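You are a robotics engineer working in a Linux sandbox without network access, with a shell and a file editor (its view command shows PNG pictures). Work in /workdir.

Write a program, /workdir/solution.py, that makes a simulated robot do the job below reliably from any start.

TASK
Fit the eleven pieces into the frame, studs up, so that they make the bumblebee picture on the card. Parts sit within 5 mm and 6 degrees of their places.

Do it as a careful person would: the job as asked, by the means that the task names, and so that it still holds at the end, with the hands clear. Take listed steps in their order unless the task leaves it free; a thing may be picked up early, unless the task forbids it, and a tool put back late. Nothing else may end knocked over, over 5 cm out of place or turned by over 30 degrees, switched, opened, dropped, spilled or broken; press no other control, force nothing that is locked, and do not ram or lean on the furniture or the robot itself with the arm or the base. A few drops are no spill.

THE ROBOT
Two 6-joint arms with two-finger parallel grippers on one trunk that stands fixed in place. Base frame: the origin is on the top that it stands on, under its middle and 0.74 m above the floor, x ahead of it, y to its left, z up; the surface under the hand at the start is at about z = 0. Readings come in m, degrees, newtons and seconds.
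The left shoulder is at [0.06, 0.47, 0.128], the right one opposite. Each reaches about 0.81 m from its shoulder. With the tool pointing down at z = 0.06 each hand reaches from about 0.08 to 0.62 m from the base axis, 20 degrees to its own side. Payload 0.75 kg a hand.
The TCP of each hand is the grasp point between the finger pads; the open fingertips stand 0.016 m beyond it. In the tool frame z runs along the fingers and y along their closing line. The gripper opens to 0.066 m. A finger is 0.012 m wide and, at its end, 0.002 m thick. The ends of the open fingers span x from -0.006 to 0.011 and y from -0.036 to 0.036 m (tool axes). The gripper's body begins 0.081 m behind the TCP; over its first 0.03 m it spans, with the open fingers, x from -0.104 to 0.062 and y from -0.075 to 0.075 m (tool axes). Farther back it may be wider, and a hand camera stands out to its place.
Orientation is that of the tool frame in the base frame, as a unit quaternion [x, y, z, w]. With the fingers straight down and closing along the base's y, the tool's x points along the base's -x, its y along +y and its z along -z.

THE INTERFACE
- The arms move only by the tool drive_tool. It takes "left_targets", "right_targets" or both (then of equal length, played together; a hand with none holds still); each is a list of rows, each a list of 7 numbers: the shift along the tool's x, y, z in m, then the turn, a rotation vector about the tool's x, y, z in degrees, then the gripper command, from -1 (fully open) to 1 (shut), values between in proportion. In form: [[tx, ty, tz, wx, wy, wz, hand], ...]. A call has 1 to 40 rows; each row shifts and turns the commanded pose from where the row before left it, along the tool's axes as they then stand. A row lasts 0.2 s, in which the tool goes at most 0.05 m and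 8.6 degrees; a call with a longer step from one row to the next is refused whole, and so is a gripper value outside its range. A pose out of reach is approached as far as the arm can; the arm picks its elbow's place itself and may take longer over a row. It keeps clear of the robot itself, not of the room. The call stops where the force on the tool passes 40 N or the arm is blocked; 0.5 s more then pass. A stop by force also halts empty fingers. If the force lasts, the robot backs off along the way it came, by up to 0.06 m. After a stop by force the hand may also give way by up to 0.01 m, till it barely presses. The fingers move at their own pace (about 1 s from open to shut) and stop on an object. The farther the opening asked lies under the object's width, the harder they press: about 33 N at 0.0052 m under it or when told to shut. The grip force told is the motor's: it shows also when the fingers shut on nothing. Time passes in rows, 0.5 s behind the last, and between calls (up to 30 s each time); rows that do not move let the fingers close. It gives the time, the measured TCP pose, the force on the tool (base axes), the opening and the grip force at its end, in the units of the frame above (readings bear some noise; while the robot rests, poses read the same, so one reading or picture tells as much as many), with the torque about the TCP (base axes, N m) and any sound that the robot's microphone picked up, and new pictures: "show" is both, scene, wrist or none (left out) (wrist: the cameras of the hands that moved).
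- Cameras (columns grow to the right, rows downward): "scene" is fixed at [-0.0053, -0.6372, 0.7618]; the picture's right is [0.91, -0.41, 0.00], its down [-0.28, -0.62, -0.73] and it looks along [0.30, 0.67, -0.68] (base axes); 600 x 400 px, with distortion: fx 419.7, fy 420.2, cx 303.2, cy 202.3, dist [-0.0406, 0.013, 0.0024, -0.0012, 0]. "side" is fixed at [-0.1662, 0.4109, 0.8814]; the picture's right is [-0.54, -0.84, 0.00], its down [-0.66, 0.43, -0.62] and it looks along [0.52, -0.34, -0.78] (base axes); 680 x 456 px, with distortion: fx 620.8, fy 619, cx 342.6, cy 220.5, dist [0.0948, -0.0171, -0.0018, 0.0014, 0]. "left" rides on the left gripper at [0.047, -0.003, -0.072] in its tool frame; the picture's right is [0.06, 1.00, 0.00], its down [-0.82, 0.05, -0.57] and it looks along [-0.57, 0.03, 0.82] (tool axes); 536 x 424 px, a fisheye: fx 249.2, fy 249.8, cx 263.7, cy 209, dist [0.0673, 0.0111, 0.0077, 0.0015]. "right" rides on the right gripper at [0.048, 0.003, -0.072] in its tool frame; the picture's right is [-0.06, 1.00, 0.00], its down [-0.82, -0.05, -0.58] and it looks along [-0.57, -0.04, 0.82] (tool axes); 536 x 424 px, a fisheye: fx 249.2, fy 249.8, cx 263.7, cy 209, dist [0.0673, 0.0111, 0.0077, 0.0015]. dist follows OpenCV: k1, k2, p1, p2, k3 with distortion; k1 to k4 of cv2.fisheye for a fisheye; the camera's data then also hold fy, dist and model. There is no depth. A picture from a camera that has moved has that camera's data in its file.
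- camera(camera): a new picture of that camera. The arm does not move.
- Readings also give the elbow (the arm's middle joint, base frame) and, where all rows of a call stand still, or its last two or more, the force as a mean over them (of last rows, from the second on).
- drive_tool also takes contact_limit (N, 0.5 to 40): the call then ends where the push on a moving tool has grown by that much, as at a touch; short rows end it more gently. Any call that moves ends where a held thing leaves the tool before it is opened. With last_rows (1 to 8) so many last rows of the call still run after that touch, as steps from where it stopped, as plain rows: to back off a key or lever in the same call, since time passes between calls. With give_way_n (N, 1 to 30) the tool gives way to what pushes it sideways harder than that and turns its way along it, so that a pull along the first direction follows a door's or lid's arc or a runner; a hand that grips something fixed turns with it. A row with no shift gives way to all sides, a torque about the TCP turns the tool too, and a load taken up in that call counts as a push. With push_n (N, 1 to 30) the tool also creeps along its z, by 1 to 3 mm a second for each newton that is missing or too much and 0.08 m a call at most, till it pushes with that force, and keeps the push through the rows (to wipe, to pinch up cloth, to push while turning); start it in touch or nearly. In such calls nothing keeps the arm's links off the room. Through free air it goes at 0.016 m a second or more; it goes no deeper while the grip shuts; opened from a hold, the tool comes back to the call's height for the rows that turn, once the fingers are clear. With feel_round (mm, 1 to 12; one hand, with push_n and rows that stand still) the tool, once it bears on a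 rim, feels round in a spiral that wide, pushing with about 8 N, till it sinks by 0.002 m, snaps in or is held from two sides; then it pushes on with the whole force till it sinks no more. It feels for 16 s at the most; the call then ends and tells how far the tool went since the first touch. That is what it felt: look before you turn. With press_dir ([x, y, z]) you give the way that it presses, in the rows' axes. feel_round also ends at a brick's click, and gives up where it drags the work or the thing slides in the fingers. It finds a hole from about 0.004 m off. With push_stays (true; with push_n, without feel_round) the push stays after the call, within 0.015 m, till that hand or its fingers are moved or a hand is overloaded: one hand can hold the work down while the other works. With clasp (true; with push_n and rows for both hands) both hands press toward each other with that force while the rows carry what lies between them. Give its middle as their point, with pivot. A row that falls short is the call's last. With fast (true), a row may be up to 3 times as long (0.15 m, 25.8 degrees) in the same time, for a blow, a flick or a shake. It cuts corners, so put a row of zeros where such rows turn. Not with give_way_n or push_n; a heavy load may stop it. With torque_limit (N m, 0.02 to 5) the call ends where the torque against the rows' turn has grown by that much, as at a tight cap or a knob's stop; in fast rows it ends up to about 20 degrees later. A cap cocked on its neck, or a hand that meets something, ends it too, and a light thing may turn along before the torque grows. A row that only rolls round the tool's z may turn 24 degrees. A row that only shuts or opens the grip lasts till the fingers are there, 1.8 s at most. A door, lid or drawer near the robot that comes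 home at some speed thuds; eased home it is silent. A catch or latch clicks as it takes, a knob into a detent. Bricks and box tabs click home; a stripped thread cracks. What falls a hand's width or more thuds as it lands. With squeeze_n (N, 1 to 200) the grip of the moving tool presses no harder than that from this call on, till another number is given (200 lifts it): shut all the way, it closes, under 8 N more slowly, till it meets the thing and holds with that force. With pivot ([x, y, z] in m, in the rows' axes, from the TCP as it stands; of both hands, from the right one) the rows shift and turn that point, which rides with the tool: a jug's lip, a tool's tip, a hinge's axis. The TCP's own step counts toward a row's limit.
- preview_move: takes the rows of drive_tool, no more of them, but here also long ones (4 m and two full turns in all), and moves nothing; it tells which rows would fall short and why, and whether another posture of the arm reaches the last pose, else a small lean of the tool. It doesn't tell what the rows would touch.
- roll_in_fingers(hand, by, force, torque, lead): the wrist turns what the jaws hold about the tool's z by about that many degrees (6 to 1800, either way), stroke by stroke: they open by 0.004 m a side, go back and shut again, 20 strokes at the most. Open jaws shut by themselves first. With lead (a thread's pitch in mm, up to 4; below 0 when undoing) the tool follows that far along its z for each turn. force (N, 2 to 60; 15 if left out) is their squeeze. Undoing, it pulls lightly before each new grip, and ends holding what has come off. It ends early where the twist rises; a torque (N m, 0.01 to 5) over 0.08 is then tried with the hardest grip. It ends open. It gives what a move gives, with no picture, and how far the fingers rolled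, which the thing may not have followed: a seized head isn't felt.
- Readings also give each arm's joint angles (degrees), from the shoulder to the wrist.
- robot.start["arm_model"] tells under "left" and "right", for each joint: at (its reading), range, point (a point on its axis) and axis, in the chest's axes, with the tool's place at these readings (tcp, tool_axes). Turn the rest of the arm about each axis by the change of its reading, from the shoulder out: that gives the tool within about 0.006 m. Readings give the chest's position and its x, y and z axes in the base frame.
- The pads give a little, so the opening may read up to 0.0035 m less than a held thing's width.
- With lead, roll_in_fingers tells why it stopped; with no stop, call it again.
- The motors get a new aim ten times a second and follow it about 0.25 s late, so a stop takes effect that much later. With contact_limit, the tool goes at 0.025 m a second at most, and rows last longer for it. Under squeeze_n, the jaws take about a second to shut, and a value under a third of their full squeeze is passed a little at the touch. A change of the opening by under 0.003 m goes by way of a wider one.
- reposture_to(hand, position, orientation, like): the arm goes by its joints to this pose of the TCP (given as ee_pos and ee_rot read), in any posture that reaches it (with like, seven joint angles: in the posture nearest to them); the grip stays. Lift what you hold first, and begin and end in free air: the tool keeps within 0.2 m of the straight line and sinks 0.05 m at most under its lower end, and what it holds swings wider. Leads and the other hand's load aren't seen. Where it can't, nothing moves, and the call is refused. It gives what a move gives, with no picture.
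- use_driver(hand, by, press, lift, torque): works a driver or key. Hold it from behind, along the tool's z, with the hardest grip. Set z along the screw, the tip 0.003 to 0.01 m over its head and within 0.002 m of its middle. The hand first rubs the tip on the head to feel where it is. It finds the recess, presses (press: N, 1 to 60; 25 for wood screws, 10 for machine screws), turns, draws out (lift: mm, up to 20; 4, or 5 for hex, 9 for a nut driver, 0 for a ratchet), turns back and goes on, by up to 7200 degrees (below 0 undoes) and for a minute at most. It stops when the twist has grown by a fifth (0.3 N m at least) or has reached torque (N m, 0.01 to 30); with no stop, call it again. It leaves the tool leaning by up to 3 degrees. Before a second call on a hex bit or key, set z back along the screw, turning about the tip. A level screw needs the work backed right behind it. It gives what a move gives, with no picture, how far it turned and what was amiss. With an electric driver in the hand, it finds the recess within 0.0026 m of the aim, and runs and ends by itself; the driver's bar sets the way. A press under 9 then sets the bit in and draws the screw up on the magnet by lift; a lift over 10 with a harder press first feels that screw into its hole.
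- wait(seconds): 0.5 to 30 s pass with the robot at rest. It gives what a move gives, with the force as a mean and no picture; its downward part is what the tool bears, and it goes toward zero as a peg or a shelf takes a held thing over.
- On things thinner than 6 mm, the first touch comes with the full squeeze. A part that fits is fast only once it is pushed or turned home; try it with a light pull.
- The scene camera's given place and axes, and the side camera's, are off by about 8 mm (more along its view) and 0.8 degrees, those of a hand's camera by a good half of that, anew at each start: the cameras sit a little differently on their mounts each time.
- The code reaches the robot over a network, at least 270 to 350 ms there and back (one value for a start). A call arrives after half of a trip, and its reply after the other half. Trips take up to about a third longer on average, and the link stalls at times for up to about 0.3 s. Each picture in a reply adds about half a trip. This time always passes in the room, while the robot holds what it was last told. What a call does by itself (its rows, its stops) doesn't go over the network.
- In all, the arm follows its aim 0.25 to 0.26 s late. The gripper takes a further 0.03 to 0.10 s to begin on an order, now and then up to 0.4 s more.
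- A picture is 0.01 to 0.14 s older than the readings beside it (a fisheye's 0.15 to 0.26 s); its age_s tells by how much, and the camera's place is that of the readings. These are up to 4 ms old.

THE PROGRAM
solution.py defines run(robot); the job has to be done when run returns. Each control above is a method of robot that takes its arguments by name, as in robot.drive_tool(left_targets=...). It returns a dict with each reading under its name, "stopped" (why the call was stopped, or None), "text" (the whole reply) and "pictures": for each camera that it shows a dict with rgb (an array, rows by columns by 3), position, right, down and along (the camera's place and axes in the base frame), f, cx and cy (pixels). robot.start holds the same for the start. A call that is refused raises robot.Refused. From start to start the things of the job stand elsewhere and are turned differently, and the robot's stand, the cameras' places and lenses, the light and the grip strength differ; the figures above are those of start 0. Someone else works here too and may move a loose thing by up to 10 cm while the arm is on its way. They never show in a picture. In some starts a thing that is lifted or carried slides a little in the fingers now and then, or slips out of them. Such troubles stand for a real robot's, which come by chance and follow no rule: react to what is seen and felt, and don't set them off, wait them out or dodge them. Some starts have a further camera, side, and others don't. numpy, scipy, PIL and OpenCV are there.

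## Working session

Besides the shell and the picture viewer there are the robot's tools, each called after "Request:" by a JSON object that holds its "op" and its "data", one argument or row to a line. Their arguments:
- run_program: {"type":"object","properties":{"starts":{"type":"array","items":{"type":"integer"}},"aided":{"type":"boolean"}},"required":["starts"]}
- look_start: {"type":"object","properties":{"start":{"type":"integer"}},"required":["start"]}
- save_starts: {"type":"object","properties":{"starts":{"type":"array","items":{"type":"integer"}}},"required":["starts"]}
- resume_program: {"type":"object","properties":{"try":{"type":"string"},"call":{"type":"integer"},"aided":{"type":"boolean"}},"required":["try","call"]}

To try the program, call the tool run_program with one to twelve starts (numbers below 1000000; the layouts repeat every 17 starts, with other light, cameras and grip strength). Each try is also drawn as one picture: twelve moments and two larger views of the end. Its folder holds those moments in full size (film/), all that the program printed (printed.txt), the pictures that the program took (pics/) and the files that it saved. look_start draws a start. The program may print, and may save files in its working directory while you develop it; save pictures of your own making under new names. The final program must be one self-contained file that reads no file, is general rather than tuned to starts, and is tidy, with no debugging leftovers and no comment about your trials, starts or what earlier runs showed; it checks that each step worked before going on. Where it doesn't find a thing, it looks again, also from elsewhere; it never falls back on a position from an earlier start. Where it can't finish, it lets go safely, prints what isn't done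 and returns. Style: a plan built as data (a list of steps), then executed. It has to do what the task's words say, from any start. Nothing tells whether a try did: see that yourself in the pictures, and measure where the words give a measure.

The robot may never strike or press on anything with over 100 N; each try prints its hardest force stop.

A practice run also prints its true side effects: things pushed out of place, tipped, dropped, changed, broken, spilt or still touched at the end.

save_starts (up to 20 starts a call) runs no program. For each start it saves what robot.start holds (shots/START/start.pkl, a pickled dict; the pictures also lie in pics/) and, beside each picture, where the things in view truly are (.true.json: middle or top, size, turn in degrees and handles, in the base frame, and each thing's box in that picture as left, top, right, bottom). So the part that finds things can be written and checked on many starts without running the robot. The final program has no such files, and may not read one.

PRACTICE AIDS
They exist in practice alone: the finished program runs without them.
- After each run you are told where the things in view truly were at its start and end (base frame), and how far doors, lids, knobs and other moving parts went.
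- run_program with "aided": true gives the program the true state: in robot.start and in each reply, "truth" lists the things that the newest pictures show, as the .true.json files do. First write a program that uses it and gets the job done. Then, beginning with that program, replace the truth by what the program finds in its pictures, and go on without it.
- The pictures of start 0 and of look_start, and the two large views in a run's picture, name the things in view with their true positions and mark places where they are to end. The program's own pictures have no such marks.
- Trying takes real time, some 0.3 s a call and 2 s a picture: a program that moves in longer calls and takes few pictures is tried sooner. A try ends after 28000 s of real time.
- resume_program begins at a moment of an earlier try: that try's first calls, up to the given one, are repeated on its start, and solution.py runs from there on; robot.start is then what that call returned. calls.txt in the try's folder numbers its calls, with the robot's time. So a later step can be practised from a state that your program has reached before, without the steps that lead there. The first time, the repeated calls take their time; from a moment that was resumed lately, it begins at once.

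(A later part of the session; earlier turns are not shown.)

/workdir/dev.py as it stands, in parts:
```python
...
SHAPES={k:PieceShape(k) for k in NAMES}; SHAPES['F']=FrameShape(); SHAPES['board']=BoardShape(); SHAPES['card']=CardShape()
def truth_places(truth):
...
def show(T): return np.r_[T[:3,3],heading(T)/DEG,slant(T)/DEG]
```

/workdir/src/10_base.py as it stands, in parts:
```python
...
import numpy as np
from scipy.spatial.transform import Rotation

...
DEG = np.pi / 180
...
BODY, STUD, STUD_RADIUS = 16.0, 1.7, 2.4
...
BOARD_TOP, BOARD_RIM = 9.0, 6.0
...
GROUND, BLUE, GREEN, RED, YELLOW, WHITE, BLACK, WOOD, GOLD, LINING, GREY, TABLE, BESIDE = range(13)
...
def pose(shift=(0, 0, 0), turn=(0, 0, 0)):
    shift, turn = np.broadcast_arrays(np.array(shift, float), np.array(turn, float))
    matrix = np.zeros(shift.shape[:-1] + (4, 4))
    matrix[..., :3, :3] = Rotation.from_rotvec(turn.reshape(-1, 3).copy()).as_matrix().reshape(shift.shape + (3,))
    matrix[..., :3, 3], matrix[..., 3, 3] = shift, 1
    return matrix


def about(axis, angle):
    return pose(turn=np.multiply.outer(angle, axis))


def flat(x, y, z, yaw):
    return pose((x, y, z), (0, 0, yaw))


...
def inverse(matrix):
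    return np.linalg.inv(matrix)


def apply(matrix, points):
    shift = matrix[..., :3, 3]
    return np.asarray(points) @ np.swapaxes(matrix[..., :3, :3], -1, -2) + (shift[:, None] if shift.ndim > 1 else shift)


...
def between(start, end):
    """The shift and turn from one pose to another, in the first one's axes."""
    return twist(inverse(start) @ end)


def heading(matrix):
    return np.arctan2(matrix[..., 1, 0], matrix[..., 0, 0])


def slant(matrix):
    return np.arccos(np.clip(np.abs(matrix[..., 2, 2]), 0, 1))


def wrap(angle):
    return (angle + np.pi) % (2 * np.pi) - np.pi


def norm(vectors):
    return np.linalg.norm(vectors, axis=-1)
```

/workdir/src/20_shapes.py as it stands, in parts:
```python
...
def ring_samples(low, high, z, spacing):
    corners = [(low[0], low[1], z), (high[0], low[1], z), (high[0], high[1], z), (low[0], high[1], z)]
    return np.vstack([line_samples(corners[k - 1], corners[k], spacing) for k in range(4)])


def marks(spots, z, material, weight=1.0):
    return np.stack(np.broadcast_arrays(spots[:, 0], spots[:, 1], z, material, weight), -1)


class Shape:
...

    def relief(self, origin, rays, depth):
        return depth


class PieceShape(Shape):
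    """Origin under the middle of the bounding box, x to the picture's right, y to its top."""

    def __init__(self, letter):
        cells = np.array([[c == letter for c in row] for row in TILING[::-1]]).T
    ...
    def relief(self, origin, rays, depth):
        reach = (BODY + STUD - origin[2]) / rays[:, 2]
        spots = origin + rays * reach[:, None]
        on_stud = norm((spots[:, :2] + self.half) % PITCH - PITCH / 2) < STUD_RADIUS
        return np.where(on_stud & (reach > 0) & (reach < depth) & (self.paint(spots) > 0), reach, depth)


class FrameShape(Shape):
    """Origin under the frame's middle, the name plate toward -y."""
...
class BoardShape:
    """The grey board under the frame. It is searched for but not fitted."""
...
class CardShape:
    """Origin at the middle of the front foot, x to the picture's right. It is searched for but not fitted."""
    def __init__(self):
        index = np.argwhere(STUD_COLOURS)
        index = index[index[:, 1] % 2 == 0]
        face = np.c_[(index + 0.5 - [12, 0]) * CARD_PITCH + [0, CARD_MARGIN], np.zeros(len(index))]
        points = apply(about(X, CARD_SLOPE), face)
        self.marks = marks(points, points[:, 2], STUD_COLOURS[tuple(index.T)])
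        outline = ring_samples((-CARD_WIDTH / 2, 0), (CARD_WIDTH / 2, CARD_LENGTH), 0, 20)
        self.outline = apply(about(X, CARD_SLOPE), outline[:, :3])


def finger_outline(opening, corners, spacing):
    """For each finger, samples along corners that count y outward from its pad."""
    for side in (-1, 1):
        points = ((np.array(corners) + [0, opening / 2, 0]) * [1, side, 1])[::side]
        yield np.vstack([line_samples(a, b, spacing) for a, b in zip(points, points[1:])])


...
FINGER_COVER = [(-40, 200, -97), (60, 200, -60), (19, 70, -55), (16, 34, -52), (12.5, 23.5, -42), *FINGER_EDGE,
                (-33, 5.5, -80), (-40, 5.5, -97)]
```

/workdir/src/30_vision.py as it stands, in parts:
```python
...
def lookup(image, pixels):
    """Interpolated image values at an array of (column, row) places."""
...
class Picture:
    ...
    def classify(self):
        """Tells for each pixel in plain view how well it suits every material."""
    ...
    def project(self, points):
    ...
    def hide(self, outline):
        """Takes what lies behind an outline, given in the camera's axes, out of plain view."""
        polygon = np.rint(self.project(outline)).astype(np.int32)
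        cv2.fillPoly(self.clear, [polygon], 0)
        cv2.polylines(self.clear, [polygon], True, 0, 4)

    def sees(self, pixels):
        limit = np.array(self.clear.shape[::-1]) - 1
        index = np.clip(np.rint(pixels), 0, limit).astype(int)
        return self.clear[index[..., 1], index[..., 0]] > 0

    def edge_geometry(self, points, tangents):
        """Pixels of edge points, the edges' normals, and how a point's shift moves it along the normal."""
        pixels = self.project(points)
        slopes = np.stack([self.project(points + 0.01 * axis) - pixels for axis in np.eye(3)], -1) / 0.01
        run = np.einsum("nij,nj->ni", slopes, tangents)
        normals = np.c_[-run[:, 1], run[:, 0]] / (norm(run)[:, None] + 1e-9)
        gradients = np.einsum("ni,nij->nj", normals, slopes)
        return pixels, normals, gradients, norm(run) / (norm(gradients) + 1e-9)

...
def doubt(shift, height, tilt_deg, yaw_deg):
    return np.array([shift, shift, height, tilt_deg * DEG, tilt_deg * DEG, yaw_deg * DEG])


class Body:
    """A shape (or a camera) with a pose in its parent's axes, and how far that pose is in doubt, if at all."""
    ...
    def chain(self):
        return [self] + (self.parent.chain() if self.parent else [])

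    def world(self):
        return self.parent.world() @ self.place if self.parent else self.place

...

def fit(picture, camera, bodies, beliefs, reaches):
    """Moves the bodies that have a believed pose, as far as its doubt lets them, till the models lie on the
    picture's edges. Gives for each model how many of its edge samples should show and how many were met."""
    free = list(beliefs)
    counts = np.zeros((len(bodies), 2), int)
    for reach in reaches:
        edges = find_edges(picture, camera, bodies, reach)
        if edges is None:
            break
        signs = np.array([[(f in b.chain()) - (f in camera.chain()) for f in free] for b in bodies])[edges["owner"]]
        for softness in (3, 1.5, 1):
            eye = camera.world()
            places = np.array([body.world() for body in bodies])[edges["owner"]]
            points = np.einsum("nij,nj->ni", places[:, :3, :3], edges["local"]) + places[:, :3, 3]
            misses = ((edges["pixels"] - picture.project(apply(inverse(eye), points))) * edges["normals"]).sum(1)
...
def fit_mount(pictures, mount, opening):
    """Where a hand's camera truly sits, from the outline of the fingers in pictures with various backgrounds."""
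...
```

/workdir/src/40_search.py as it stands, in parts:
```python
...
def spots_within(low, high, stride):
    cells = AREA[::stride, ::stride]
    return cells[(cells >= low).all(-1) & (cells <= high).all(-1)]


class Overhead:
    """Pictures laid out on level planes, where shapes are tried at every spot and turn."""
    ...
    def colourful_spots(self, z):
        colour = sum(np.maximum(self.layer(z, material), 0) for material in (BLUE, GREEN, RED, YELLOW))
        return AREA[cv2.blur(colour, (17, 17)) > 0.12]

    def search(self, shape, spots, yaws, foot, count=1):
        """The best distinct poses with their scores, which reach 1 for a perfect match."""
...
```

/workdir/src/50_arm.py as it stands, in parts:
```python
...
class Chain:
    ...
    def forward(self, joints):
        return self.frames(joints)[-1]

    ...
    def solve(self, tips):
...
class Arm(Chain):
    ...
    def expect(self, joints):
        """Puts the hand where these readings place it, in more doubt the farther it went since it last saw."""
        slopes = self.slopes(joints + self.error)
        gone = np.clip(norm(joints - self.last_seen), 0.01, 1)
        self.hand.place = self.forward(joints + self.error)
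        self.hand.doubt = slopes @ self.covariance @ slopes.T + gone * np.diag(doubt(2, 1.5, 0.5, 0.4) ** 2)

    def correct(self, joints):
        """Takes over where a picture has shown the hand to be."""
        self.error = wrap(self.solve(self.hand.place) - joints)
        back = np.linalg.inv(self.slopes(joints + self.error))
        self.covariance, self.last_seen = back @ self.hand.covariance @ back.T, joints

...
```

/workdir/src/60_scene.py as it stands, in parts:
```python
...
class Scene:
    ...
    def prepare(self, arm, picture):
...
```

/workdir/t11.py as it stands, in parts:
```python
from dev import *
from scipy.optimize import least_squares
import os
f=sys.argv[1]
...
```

View /workdir/start0/pics/000_scene.png

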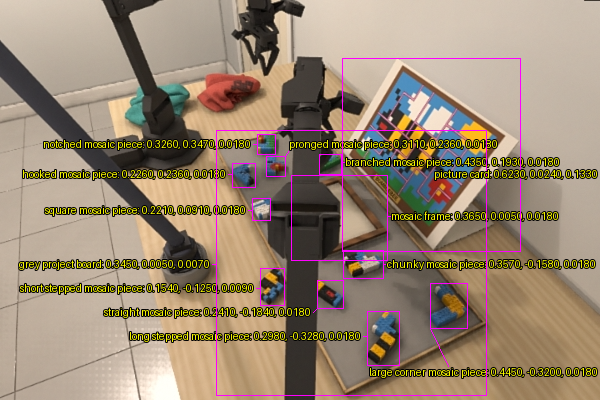

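```bash
cd /workdir; ls runs runs/008_start10 runs/008_start10/pics | head -70; cat mont.py; cat design.py | head -80; cat tab.py
```

```text
runs:
002_start1
003_start0
004_start0
005_start1
005_start6
006_start6
007_start16
007_start2
008_start10
008_start13
008_start14
008_start5
008_start8
008_start9

runs/008_start10:
calls.txt
film
film.png
lab.pkl
log.pkl
log.pkl.txt
pics
printed.txt
solution.py

runs/008_start10/pics:
000_left.json
000_left.png
000_right.json
000_right.png
000_scene.json
000_scene.png
000_side.json
000_side.png
007_right.json
007_right.png
010_right.json
010_right.png
012_right.json
012_right.png
015_right.json
015_right.png
019_right.json
019_right.png
022_right.json
022_right.png
024_right.json
024_right.png
027_right.json
027_right.png
041_right.json
041_right.png
046_right.json
046_right.png
062_right.json
062_right.png
066_right.json
066_right.png
082_right.json
082_right.png
087_left.json
087_left.png
089_left.json
089_left.png
092_left.json
092_left.png
094_left.json
094_left.png
import sys,cv2,numpy as np
def mont(ims,cols,out,scale=1):
    ims=[cv2.imread(i) if isinstance(i,str) else i for i in ims]
    h=max(i.shape[0] for i in ims); w=max(i.shape[1] for i in ims)
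    rows=(len(ims)+cols-1)//cols
    M=np.zeros((rows*h,cols*w,3),np.uint8)
    for k,i in enumerate(ims): M[k//cols*h:k//cols*h+i.shape[0],k%cols*w:k%cols*w+i.shape[1]]=i
    if scale!=1: M=cv2.resize(M,None,fx=scale,fy=scale,interpolation=cv2.INTER_CUBIC if scale>1 else cv2.INTER_AREA)
    cv2.imwrite(out,M)
if __name__=='__main__':
    mont(sys.argv[3:],int(sys.argv[1]),'view/a.png',float(sys.argv[2]))
STUDS = """
bbbbbbbbbbbbbbbbbbbyyyyb
bbbbbbwwwbbbwwwbbbyyyyyy
bbbbbwwwwwbwwwwwbbyyyyyy
bkbbbwwwwwbwwwwwbbbyyyyb
bbkbbbwwwwbwwwwbbbbbbbbb
bbbkbbbwwwbwwwbbbbbbbbbb
bbbkkkyykkyykkyybbbbbbbb
bbkkkkyykkyykkyykbbbbbbb
bkkwkkyykkyykkyykkbbbbbb
bkkkkkyykkyykkyykkkkbbbb
bkrrkkyykkyykkyykkbbrrrb
bbkkkkyykkyykkyykbbrryrr
bbbbbkyykkyykkyybbbrryrr
bbbbbbbkbbkbbkbbbbbbrrrb
bwbbbbkbbkbbkbbbbbbbbgbb
wywbbbbbbbbbbbbbgbbgbgbg
gwggbgggbggbgggbgggggggg
gggggggggggggggggggggggg
""".split()
TILING = "HHCSSLLL HCCSSGGL HCCGGGPL TTTTOOPP MMBOONPN MBBBBNNN".split()
import json,glob,pickle
for s in range(17):
    th={}
    for f in glob.glob(f'shots/{s}/pics/*.true.json'):
        for t in json.load(open(f))['things']: th[t['name']]=t
    d=pickle.load(open(f'shots/{s}/start.pkl','rb'))
    print('START',s,d['left_ee_pos'],d['right_ee_pos'],len(d['pictures']), d['arm_model']['left']['point'][1], d['arm_model']['right']['point'][1],d['chest position'])
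    o=[]
    for n in sorted(th):
        t=th[n]
        if 'centre' not in t: continue
        c=t['centre']
        o.append('%s %d,%d,%d/%s'%(n.replace(' mosaic piece','').replace('grey project ','').replace('picture ','').replace('mosaic ','').replace(' stepped','').replace(' corner',''),c[0]*1e3,c[1]*1e3,c[2]*1e3,int(t.get('yaw',0))))
    print('   ','; '.join(o))
```

```bash
cd /workdir; export OMP_NUM_THREADS=1 OPENBLAS_NUM_THREADS=1
python - <<'E'
import re
s=open('src/10_base.py').read()
s=s.replace("from scipy.spatial.transform import Rotation","from scipy.optimize import least_squares\nfrom scipy.spatial.transform import Rotation")
open('src/10_base.py','w').write(s)
s=open('src/20_shapes.py').read()
s=s.replace('''    def relief(self, origin, rays, depth):
        return depth
''','''    def relief(self, origin, rays, depth):
        return depth

    def gap(self, points):
        """How far points lie outside the shape along its axes; below 0 inside it."""
        points = points[..., None, :]
        return np.maximum(self.boxes[:, 0] - points, points - self.boxes[:, 1]).max(-1).min(-1)
''',1)
open('src/20_shapes.py','w').write(s)
s=open('src/30_vision.py').read()
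s=s.replace('''    def edge_geometry(self''','''    def agreement(self, marks, place):
        """How well the colours suit marks at a pose: 1 if all are in view and right, -1 if all are wrong."""
        pixels = self.project(apply(inverse(self.eye) @ place, marks[:, :3]))
        below = self.project(apply(inverse(self.eye) @ place, marks[:, :3] - BODY * Z))
        material, beside = marks[:, 3].astype(int), marks[:, 3] == BESIDE
        suits = lookup(self.shares, pixels)[np.arange(len(marks)), np.where(beside, GROUND, material)]
        suits = np.maximum(suits, beside * lookup(self.shares, below)[:, GROUND])
        return np.average((2 * suits - 1) * self.sees(pixels), weights=marks[:, 4])

    def edge_geometry(self''',1)
open('src/30_vision.py','w').write(s)
E
cat > t17.py <<'E'
from dev import *
ALL=[]
for f in sorted(glob.glob('runs/00[78]*/log.pkl'))[int(sys.argv[1])::2]:
    log=pickle.load(open(f,'rb'))
    class R: start=log[0]['start']
    S=Scene(); t=time.time()
    for s in ('right','left'):
        a=Arm(R,s); L=[e for e in log if e['tag']=='survey' and e['side']==s]; pics=[]
        for e in L:
            p=Picture(e['pic']); p.read=a.solve(p.given@inverse(a.given_mount)); p.opening=66; p.truth=truth_places(e['truth']); pics.append(p)
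        a.camera.place,q=fit_mount(pics,a.given_mount,66.)
        TR=truth_places(sum((e['truth'] for e in log[::-1] if e.get('truth')),[]))
        for p in pics:
            TR.update(p.truth)
            S.prepare(a,p); O=Overhead([p])
            for k,body in [('F',S.frame),*S.pieces.items()]:
                if k=='F': tries=O.search(body.shape, spots_within((110, -260), (560, 260), 2), np.arange(0, 180, 3) * DEG,BOARD_TOP, 2)
                else: tries=O.search(body.shape, O.colourful_spots(20),np.arange(0, 360, 7.5) * DEG, 4, 3)
                for sc,pl in tries:
                    if sc<.2: continue
                    tr=Body(body.shape,pl,ANYHOW); c=fit(p,Body(None,p.eye),[tr],{tr:pl},(6,4,2,0,0))[0]
                    d=inverse(TR[k])@tr.place; ok=norm(d[:2,3])<60 and abs(np.sin(heading(d)*(1 if k=='F' else .5)))<.15
                    ALL.append((f,k,sc,p.agreement(body.shape.marks,tr.place),*c,ok,slant(tr.place)/DEG,tr.place[2,3]))
    print(f,time.time()-t)
pickle.dump(ALL,open('find%s.pkl'%sys.argv[1],'wb'))
E
python t17.py 0 & python t17.py 1; wait
python - <<'E'
import pickle,numpy as np
A=pickle.load(open('/workdir/find0.pkl','rb'))+pickle.load(open('/workdir/find1.pkl','rb'))
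print('false, top by agreement')
for a in sorted([a for a in A if not a[6] and a[5]>=.55*a[4]],key=lambda a:-a[3])[:25]: print(a[0][5:16],a[1],'%.2f %.2f %d %d %.2f tilt %.0f z %.0f'%(a[2],a[3],a[4],a[5],a[5]/max(a[4],1),a[7],a[8]))
print('true: best per piece')
B={}
for a in A:
    if a[6] and a[5]>=.62*a[4] and a[3]>B.get(a[:2],(0,0,0,-1))[3]: B[a[:2]]=a
print(len(B))
for a in sorted(B.values(),key=lambda a:a[3])[:20]: print(a[0][5:16],a[1],'%.2f %.2f %d %d %.2f tilt %.0f z %.0f'%(a[2],a[3],a[4],a[5],a[5]/max(a[4],1),a[7],a[8]))
E
```

```text
runs/007_start2/log.pkl 14.6276113986969
runs/008_start13/log.pkl 15.669421434402466
runs/008_start5/log.pkl 13.199394941329956
runs/008_start9/log.pkl 13.877635478973389
runs/007_start16/log.pkl 15.640235662460327
runs/008_start10/log.pkl 14.626827955245972
runs/008_start14/log.pkl 14.142887115478516
runs/008_start8/log.pkl 13.524916887283325
false, top by agreement
007_start2/ S 0.87 0.73 95 69 0.73 tilt 10 z 4
007_start16 H 0.47 0.71 75 53 0.71 tilt 13 z 8
008_start14 C 0.66 0.70 106 64 0.60 tilt 10 z -5
008_start13 M 0.50 0.59 65 49 0.75 tilt 8 z 5
008_start14 L 0.37 0.55 72 66 0.92 tilt 8 z -1
008_start14 L 0.65 0.55 75 73 0.97 tilt 8 z -4
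007_start2/ P 0.57 0.54 64 60 0.94 tilt 8 z 4
007_start2/ F 0.41 0.52 263 215 0.82 tilt 11 z 33
007_start2/ F 0.34 0.49 226 146 0.65 tilt 2 z 35
008_start8/ H 0.58 0.46 57 34 0.60 tilt 11 z 8
008_start14 L 0.41 0.46 70 67 0.96 tilt 9 z 2
008_start8/ F 0.45 0.44 111 97 0.87 tilt 3 z 10
008_start9/ F 0.44 0.44 183 156 0.85 tilt 1 z 9
008_start5/ T 0.31 0.44 101 58 0.57 tilt 2 z 6
008_start10 F 0.44 0.43 222 149 0.67 tilt 2 z 6
007_start16 T 0.38 0.42 57 54 0.95 tilt 4 z 8
007_start16 T 0.49 0.42 75 75 1.00 tilt 7 z 4
008_start9/ F 0.44 0.42 208 116 0.56 tilt 2 z 9
008_start9/ F 0.43 0.42 210 151 0.72 tilt 6 z 8
007_start16 H 0.32 0.41 38 31 0.82 tilt 14 z 7
008_start10 M 0.50 0.41 95 57 0.60 tilt 2 z 9
008_start5/ M 0.56 0.41 30 23 0.77 tilt 3 z 8
008_start10 M 0.44 0.40 135 78 0.58 tilt 2 z 14
008_start13 M 0.46 0.40 53 35 0.66 tilt 5 z 4
008_start9/ F 0.42 0.39 229 127 0.55 tilt 2 z 8
true: best per piece
96
007_start16 O 0.40 0.38 94 84 0.89 tilt 5 z 1
008_start9/ G 0.56 0.47 126 122 0.97 tilt 1 z 9
007_start2/ C 0.51 0.50 76 76 1.00 tilt 8 z -7
008_start8/ F 0.65 0.60 208 205 0.99 tilt 5 z 9
008_start5/ F 0.56 0.62 245 213 0.87 tilt 4 z -8
007_start2/ P 0.48 0.63 111 111 1.00 tilt 5 z 21
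008_start5/ P 0.57 0.64 131 130 0.99 tilt 4 z 8
008_start5/ G 0.64 0.69 131 121 0.92 tilt 1 z 1
008_start8/ G 0.62 0.70 135 130 0.96 tilt 5 z -4
008_start13 C 0.69 0.72 164 149 0.91 tilt 1 z 9
007_start16 G 0.71 0.72 135 125 0.93 tilt 2 z 2
007_start16 N 0.72 0.73 162 161 0.99 tilt 2 z 6
008_start13 T 0.74 0.73 107 107 1.00 tilt 2 z 11
008_start9/ F 0.74 0.74 266 245 0.92 tilt 1 z 6
008_start14 B 0.67 0.74 145 144 0.99 tilt 3 z 7
008_start8/ C 0.70 0.74 168 157 0.93 tilt 5 z -11
008_start14 F 0.84 0.75 276 255 0.92 tilt 2 z 8
008_start5/ B 0.72 0.75 148 148 1.00 tilt 5 z 10
007_start2/ F 0.42 0.76 340 325 0.96 tilt 4 z 6
008_start13 P 0.70 0.76 132 132 1.00 tilt 3 z 7
```

```bash
cd /workdir; export OMP_NUM_THREADS=1 OPENBLAS_NUM_THREADS=1
cat > src/60_scene.py <<'E'
# ---------------------------------------------------------------- what lies where

JUST_FOUND = doubt(12, 4, 0.3, 5)
LYING = doubt(1.5, 1, 0.3, 1)
STANDING_STILL = doubt(0.2, 0.05, 0.03, 0.08)
SEATED = doubt(0.6, 0.3, 0.4, 0.7)
HELD = doubt(1.5, 1.5, 2, 2)
ANYHOW = doubt(6, 6, 6, 6)
WIDE, NARROW = (9, 6, 3, 0, 0), (4, 2, 0, 0)


def shows(counts):
    """Whether enough of a model's edges were met."""
    return (counts[..., 1] >= 20) & (counts[..., 1] >= 0.62 * counts[..., 0])


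def overlap(piece, place, other):
    """Whether a piece at this place would take up room that another body fills."""
    inside = apply(inverse(other.world()) @ place, np.insert(piece.shape.studs, 2, BODY / 2, 1))
    return np.mean(other.shape.gap(inside) < 0) > 0.1


class Scene:
    def __init__(self):
        self.pieces = {letter: Body(PieceShape(letter), name=f"{name} piece") for letter, name in NAMES.items()}
        self.frame = Body(FrameShape(), name="frame")
        self.card, self.board = Body(CardShape(), name="card"), Body(BoardShape(), name="board")
        self.bodies = [self.frame, *self.pieces.values()]
        self.plate_votes = 0.0

    def known(self):
        return [body for body in self.bodies if body.place is not None]

    def prepare(self, arm, picture):
        arm.expect(picture.read)
        picture.eye = arm.camera.world()
        for outline in finger_outline(picture.opening, FINGER_COVER, 4):
            picture.hide(apply(inverse(arm.camera.place), outline[:, :3]))
        picture.classify()

    def find(self, picture, overhead, body, feet=(4,)):
        """Searches a whole picture for a body. Gives the poses that its edges bear out, with their merits."""
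        if body is self.frame:
            spots = spots_within((110, -260), (560, 260), 2)
            tries = overhead.search(body.shape, spots, np.arange(0, 180, 3) * DEG, BOARD_TOP, 2)
        else:
            tries = [entry for foot in feet for entry in overhead.search(
                body.shape, overhead.colourful_spots(foot + BODY), np.arange(0, 360, 7.5) * DEG, foot, 3)]
        found = []
        for score, place in tries:
            if score > max(0.25, 0.7 * max(entry[0] for entry in tries)):
                trial = Body(body.shape, place, ANYHOW)
                expected, met = fit(picture, Body(None, picture.eye), [trial], {trial: place}, (6, 4, 2, 0, 0))[0]
                merit = picture.agreement(body.shape.marks, trial.place) * (met / max(expected, 50)) ** 2
                found.append((merit, trial.place))
        return sorted((entry for entry in found if entry[0] > 0.3), key=lambda entry: -entry[0])

    def match(self, arm, picture, bodies, reaches, starts=()):
        """Fits the hand and the bodies together, leaving out those that fail. Gives the ones that show and
        the ones that should but do not."""
        arm.expect(picture.read)
        failed, beliefs = [], {link: link.place for body in [arm.hand, *bodies] for link in body.chain()}
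        while bodies:
            counts = fit(picture, arm.camera, bodies, beliefs, reaches, starts)
            bad = [body for body, count in zip(bodies, counts) if count[0] >= 30 and not shows(count)]
            seen = [body for body, count in zip(bodies, counts) if shows(count)]
            if seen and not bad:
                arm.correct(picture.read)
                picture.eye = arm.camera.world()
                return seen, failed
            for body in beliefs:
                body.place = beliefs[body]
            if bad:
                failed.append(min(bad, key=lambda body: np.divide(*counts[bodies.index(body), ::-1])))
            bodies = [body for body in bodies if bad and body not in failed]
            starts = [(body, place) for body, place in starts if body in bodies]
        return [], failed

    def survey(self, shots):
        """Maps everything from pictures taken high up, and learns how both arms differ from their readings."""
        sightings = []
        for arm, picture in shots:
            self.prepare(arm, picture)
            overhead = Overhead([picture])
            sightings += [(merit, body, place, arm, picture) for body in self.bodies
                          for merit, place in self.find(picture, overhead, body)[:1]]
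        best = {body: place for _, body, place, *_ in sorted(sightings, key=lambda entry: entry[0])}
        arms, terms = list({arm: None for arm, _ in shots}), []
        for merit, body, place, arm, picture in sightings:
            if body is self.frame and abs(wrap(heading(place) - heading(best[body]))) > np.pi / 2:
                place = place @ about(Z, np.pi)
            if norm((place - best[body])[:2, 3]) < 90 and abs(wrap(heading(place) - heading(best[body]))) < 20 * DEG:
                terms.append((merit, self.bodies.index(body), arms.index(arm), picture.read,
                              arm.camera.place @ inverse(picture.eye) @ place))
        if not terms:
            return
        merits, numbers, sides, reads, seen_from_hand = map(np.array, zip(*terms))
        same = (numbers[:, None] == numbers) * merits ** 4
        same /= same.sum(1, keepdims=True)

        def placed(errors):
            tips = np.array([arm.forward(reads + error) for arm, error in zip(arms, errors.reshape(-1, 6))])
            places = tips[sides, np.arange(len(sides))] @ seen_from_hand
            means = np.einsum("ab,bij->aij", same, places)
            feet = np.where(numbers == 0, BOARD_TOP, np.clip(means[:, 2, 3], 0, BOARD_TOP))
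            return places, pose(np.c_[means[:, :2, 3], feet]) @ about(Z, heading(means))

        def misfit(errors):
            misses = between(*placed(errors)[::-1]) / doubt(3, 3, 2, 1) * merits[:, None]
            usual = [np.linalg.cholesky(np.linalg.inv(arm.covariance)).T @ error
                     for arm, error in zip(arms, errors.reshape(-1, 6))]
            return np.r_[misses.ravel(), np.ravel(usual)]

        errors = least_squares(misfit, np.zeros(6 * len(arms)), loss="soft_l1", x_scale=DEG).x
        for arm, error in zip(arms, errors.reshape(-1, 6)):
            arm.error, arm.covariance = error, arm.covariance / 30
        for arm, picture in shots:
            picture.eye = arm.forward(picture.read + arm.error) @ arm.camera.place
        overhead = Overhead([picture for _, picture in shots])
        for body, low, high, stride, spread in ((self.board, (130, -150), (480, 150), 2, 20),
                                                (self.card, (300, -200), (700, 200), 1, 30)):
            yaws = np.arange(-90 - spread, -90 + spread, 1.5) * DEG
            body.place = overhead.search(body.shape, spots_within(low, high, stride), yaws, 0)[0][1]
        for k in np.argsort(-merits):
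            self.accept(self.bodies[numbers[k]], placed(errors)[1][k])
        for arm, picture in shots:
            self.study(arm, picture, [body for body in self.bodies if body.place is None])

    def accept(self, body, place):
        """Puts a body that was missing on the map, unless something else is there."""
        taken = body is not self.frame and any(overlap(body, place, other) for other in [*self.known(), self.card])
        if body.place is None and not taken:
            body.place, body.doubt = place, JUST_FOUND * ([1, 1, 0.02, 1, 1, 1] if body is self.frame else 1)

    def study(self, arm, picture, wanted):
        seen, failed = self.match(arm, picture, self.known(), WIDE)
        overhead = Overhead([picture])
        for body in wanted:
            for merit, place in self.find(picture, overhead, body):
                self.accept(body, flat(*place[:2, 3], 5, heading(place)))
        for body in seen:
            body.doubt = np.minimum(body.doubt, LYING)
        if self.frame in seen:
            plate = marks(ring_samples(PLATE[0] + 3, PLATE[1] - 3, 0, 3), RIM, GOLD)
            a, b = (picture.agreement(plate, self.frame.place @ about(Z, turn)) for turn in (0, np.pi))
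            self.plate_votes += a - b
            VOTES.append((round(a,2),round(b,2)))
        return seen, failed
VOTES=[]
E
python - <<'E'
s=open('src/20_shapes.py').read()
s=s.replace('''        self.outline = apply(about(X, CARD_SLOPE), outline[:, :3])
''','''        self.outline = apply(about(X, CARD_SLOPE), outline[:, :3])

    def gap(self, points):
        x, y, z = np.moveaxis(points, -1, 0)
        ridge = CARD_LENGTH * np.cos(CARD_SLOPE)
        front = z * np.cos(CARD_SLOPE) - y * np.sin(CARD_SLOPE)
        return np.maximum.reduce([np.abs(x) - CARD_WIDTH / 2, front, z - CARD_LENGTH * np.sin(CARD_SLOPE), y - ridge - 50])
''')
open('src/20_shapes.py','w').write(s)
s=open('src/30_vision.py').read()
s=s.replace("def fit(picture, camera, bodies, beliefs, reaches):","def fit(picture, camera, bodies, beliefs, reaches, starts=()):")
s=s.replace("""    free = list(beliefs)
""","""    free = list(beliefs)
    for body, place in starts:
        body.place = place
""")
open('src/30_vision.py','w').write(s)
E
cat > t16.py <<'E'
from dev import *
import dev
for f in sorted(glob.glob('runs/00[78]*/log.pkl'))[int(sys.argv[1])::2]:
    log=pickle.load(open(f,'rb'))
    class R: start=log[0]['start']
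    TR=truth_places(sum((e['truth'] for e in log[::-1] if e.get('truth')),[]))
    S=Scene(); shots=[]; t=time.time(); A=[]
    for s in ('right','left'):
        a=Arm(R,s); L=[e for e in log if e['tag']=='survey' and e['side']==s]; pics=[]; A.append(a)
        for e in L:
            p=Picture(e['pic']); p.read=a.solve(p.given@inverse(a.given_mount)); p.opening=66; p.truth=truth_places(e['truth']); pics.append(p); TR.update(p.truth)
        a.camera.place,q=fit_mount(pics,a.given_mount,66.)
        shots+=[(a,p) for p in pics]
    del VOTES[:]
    S.survey(shots)
    print(f,'%.1f s'%(time.time()-t),*[a.error/DEG for a in A],np.array(VOTES).ravel())
    print('  ',' '.join('%s(%.0f,%.0f,%.0f,%.0f)'%(k,*(b.place-TR[k])[:3,3],wrap(heading(b.place)-heading(TR[k]))/DEG) if b.place is not None and k in TR else k+' ---' for k,b in [('F',S.frame),*S.pieces.items(),('board',S.board),('card',S.card)]))
E
python t16.py 0 >o0.txt 2>&1 & python t16.py 1 > o1.txt 2>&1; wait; cat o0.txt o1.txt
```

```text
runs/007_start16/log.pkl 14.4 s [ 0.39 -0.3   0.04 -0.09 -2.36  4.19] [-0.43 -0.52  1.01  0.39 -2.98 -5.36] [ 0.   -0.06  0.99 -0.99  0.18  0.    0.99 -1.    0.07  0.    0.83 -1.    0.    0.    0.76 -1.  ]
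   F(8,0,-0,-1) H(7,-0,1,-0) C(7,0,2,-0) S(7,0,3,0) L(7,0,2,-1) G(8,0,3,-0) P(8,-0,1,-0) T(8,-2,0,-0) O(-1,2,7,-1) M(7,0,2,-0) B(7,0,1,-0) N(8,-1,2,-0) board(3,1,0,-1) card(10,-1,0,0)
runs/008_start10/log.pkl 13.5 s [ 0.51 -0.31  0.82 -0.87 -2.09  1.32] [ 0.19 -0.47 -0.19  1.01  0.63  1.27] [ 0.    0.96 -0.99  0.   -1.    0.    0.    0.99 -1.    0.96  0.    0.   -1.    0.  ]
   F(0,-0,-0,180) H(-2,1,1,1) C(3,1,2,-1) S(-2,-1,2,1) L(2,2,-2,-0) G(3,2,1,-0) P(-2,-1,3,1) T(1,1,0,1) O(3,-1,2,0) M(-2,0,2,0) B(-4,1,1,1) N(-2,1,1,1) board(-3,-1,0,1) card(2,-1,0,0)
runs/008_start14/log.pkl 14.3 s [-0.71 -0.3   0.8   0.53 -1.78 -1.89] [ 0.6  -0.87  1.31 -2.18 -3.18  4.48] [ 0.    0.98 -0.93  0.   -0.41  1.   -0.85  0.    0.    0.98 -1.    0.   -1.    0.97]
   F(7,-2,-0,180) H(6,-4,2,0) C(8,0,0,-1) S(6,-4,3,0) L(3,-91,-1,2) G(11,-2,-5,1) P(8,-1,1,0) T(8,-5,-1,1) O(7,1,2,-0) M(7,-2,3,0) B(7,-2,2,-0) N(8,-2,2,0) board(3,-5,0,-1) card(11,-3,0,-1)
runs/008_start8/log.pkl 13.1 s [-2.46 -0.04 -0.29  4.01  2.7  -0.62] [-1.61 -0.59  0.76  2.7  -2.07 -0.19] [ 0.    0.    0.83 -0.98  0.97 -0.99  0.   -0.8   0.97 -0.76  0.98 -1.  ]
   F(-1,1,-0,-1) H(0,-1,3,-0) C(-2,6,2,-1) S(-1,4,2,-1) L(-6,-1,1,-1) G(-5,6,3,-1) P(2,2,2,-1) T(-3,1,0,-1) O(-5,4,1,-0) M(0,0,1,-0) B(2,2,2,-0) N(2,3,1,-1) board(-1,1,0,-1) card(4,1,0,0)
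runs/007_start2/log.pkl 13.3 s [-1.82 -2.43  3.88  4.84 -3.41 -1.01] [-1.1   2.12 -2.85  4.69  2.69  1.53] [ 0.25 -0.94  0.    0.    0.71 -0.98  0.   -0.91  0.85 -0.91  0.85  0.  ]
   F(1,1,-0,-0) H(3,1,4,-0) C(2,5,-5,0) S(3,-1,0,-0) L(0,-1,-5,-1) G(1,2,-4,-1) P(2,2,4,0) T(1,-3,-5,-1) O(0,-0,-3,-0) M(1,1,3,-1) B(2,1,3,-1) N(3,-1,1,0) board(-1,1,0,1) card(4,1,0,0)
runs/008_start13/log.pkl 14.3 s [-0.02 -0.63  0.97 -1.13 -1.23  0.22] [-0.09 -0.33  0.29 -0.92 -1.49  1.46] [ 0.   -0.98  0.98 -0.83  0.98 -0.36  0.   -0.89  0.86 -1.    0.94 -1.  ]
   F(4,-2,-0,-0) H(4,-2,2,-0) C(3,-2,5,-1) S(5,-1,3,-0) L(2,-6,-1,-1) G(3,-4,1,-0) P(4,-1,2,-1) T(2,-3,1,-1) O(2,-2,1,-0) M(7,-1,1,-1) B(4,-2,3,-0) N(4,-1,2,-1) board(3,1,0,-1) card(8,-3,0,-1)
runs/008_start5/log.pkl 12.8 s [-0.56 -1.03  1.55  1.42 -1.79 -2.23] [ 2.4  -0.7   0.54 -4.26  0.75  0.84] [ 0.    0.    0.96 -0.98  0.99 -0.99  0.34  0.    0.84 -1.    0.99 -1.  ]
   F(3,-0,-0,0) H(3,-1,2,0) C(2,1,1,-0) S(3,-1,-0,0) L(3,2,2,0) G(4,0,0,0) P(3,-0,1,-0) T(4,-2,-0,1) O(4,-1,-1,-1) M(3,-0,2,0) B(3,-1,2,-0) N(2,-1,1,0) board(6,1,0,0) card(6,1,0,0)
runs/008_start9/log.pkl 13.3 s [ 0.63 -0.75  1.12 -1.02 -2.12 -1.6 ] [ 0.   -0.18 -0.02  0.36  0.11 -2.33] [ 0.    0.97 -1.    0.91 -1.    0.    0.    0.99 -1.    0.96 -1.    0.  ]
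   F(0,1,-0,-180) H(-2,1,2,1) C(1,1,3,1) S(-1,-1,2,0) L(3,0,1,-0) G(3,-3,4,1) P(-1,0,3,0) T(2,-1,-0,0) O(2,0,1,0) M(-2,1,2,1) B(0,-1,2,1) N(-1,-0,3,0) board(-1,1,0,1) card(6,3,0,-1)
```

```bash
cd /workdir; export OMP_NUM_THREADS=1 OPENBLAS_NUM_THREADS=1
python - <<'E'
from dev import *
d=pickle.load(open('shots/0/start.pkl','rb'))
for s in ('left','right'):
    m=d['arm_model'][s]; print(s,m['range'],m['at'])
import json
for s in range(17):
    th=[]
    for f in glob.glob(f'shots/{s}/pics/*.true.json'): th+=json.load(open(f))['things']
    T=truth_places([t for t in th if 'centre' in t and 'yaw' in t])
    P=np.array([T[k][:2,3] for k in NAMES if k in T])
    dd=[min(SHAPES[b].gap(apply(inverse(T[b])@T[a],np.insert(SHAPES[a].edges[:,:2],2,10,1))).min() for b in [*NAMES,'F'] if b!=a and b in T) for a in NAMES if a in T]
    print(s,len(P),'min to shoulder %.0f'%norm(np.abs(P)*[np.sign(1),1]-[60,470]).min(),'to mast %.0f'%norm(P).min(),'gap %.0f'%min(dd),'F',show(T['F']),'board',show(T['board'])[[0,1,3]],'card',show(T['card'])[[0,1,3]], set(t['name'] for t in th if 'mosaic' not in t['name'])-{'picture card','grey project board'})
E
```

```text
left [[-175.0, 175.0], [-104.0, 70.0], [0.0, 0.0], [2.0, 178.0], [-175.0, 175.0], [-105.0, 126.0], [-175.0, 175.0]] [36.8, -7.99, 0.0, 84.34, -0.01, 104.37, 36.65]
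right [[-175.0, 175.0], [-104.0, 70.0], [0.0, 0.0], [2.0, 178.0], [-175.0, 175.0], [-105.0, 126.0], [-175.0, 175.0]] [63.76, 39.7, 0.0, 31.3, 0.1, 109.99, 63.54]
0 11 min to shoulder 277 to mast 198 gap 26 F [365.   5.   9. -90.   0.] board [345.   5. -90.] card [525.01  22.29 -89.  ] set()Traceback (most recent call last):
  File "<stdin>", line 12, in <module>
KeyError: 'board'
```

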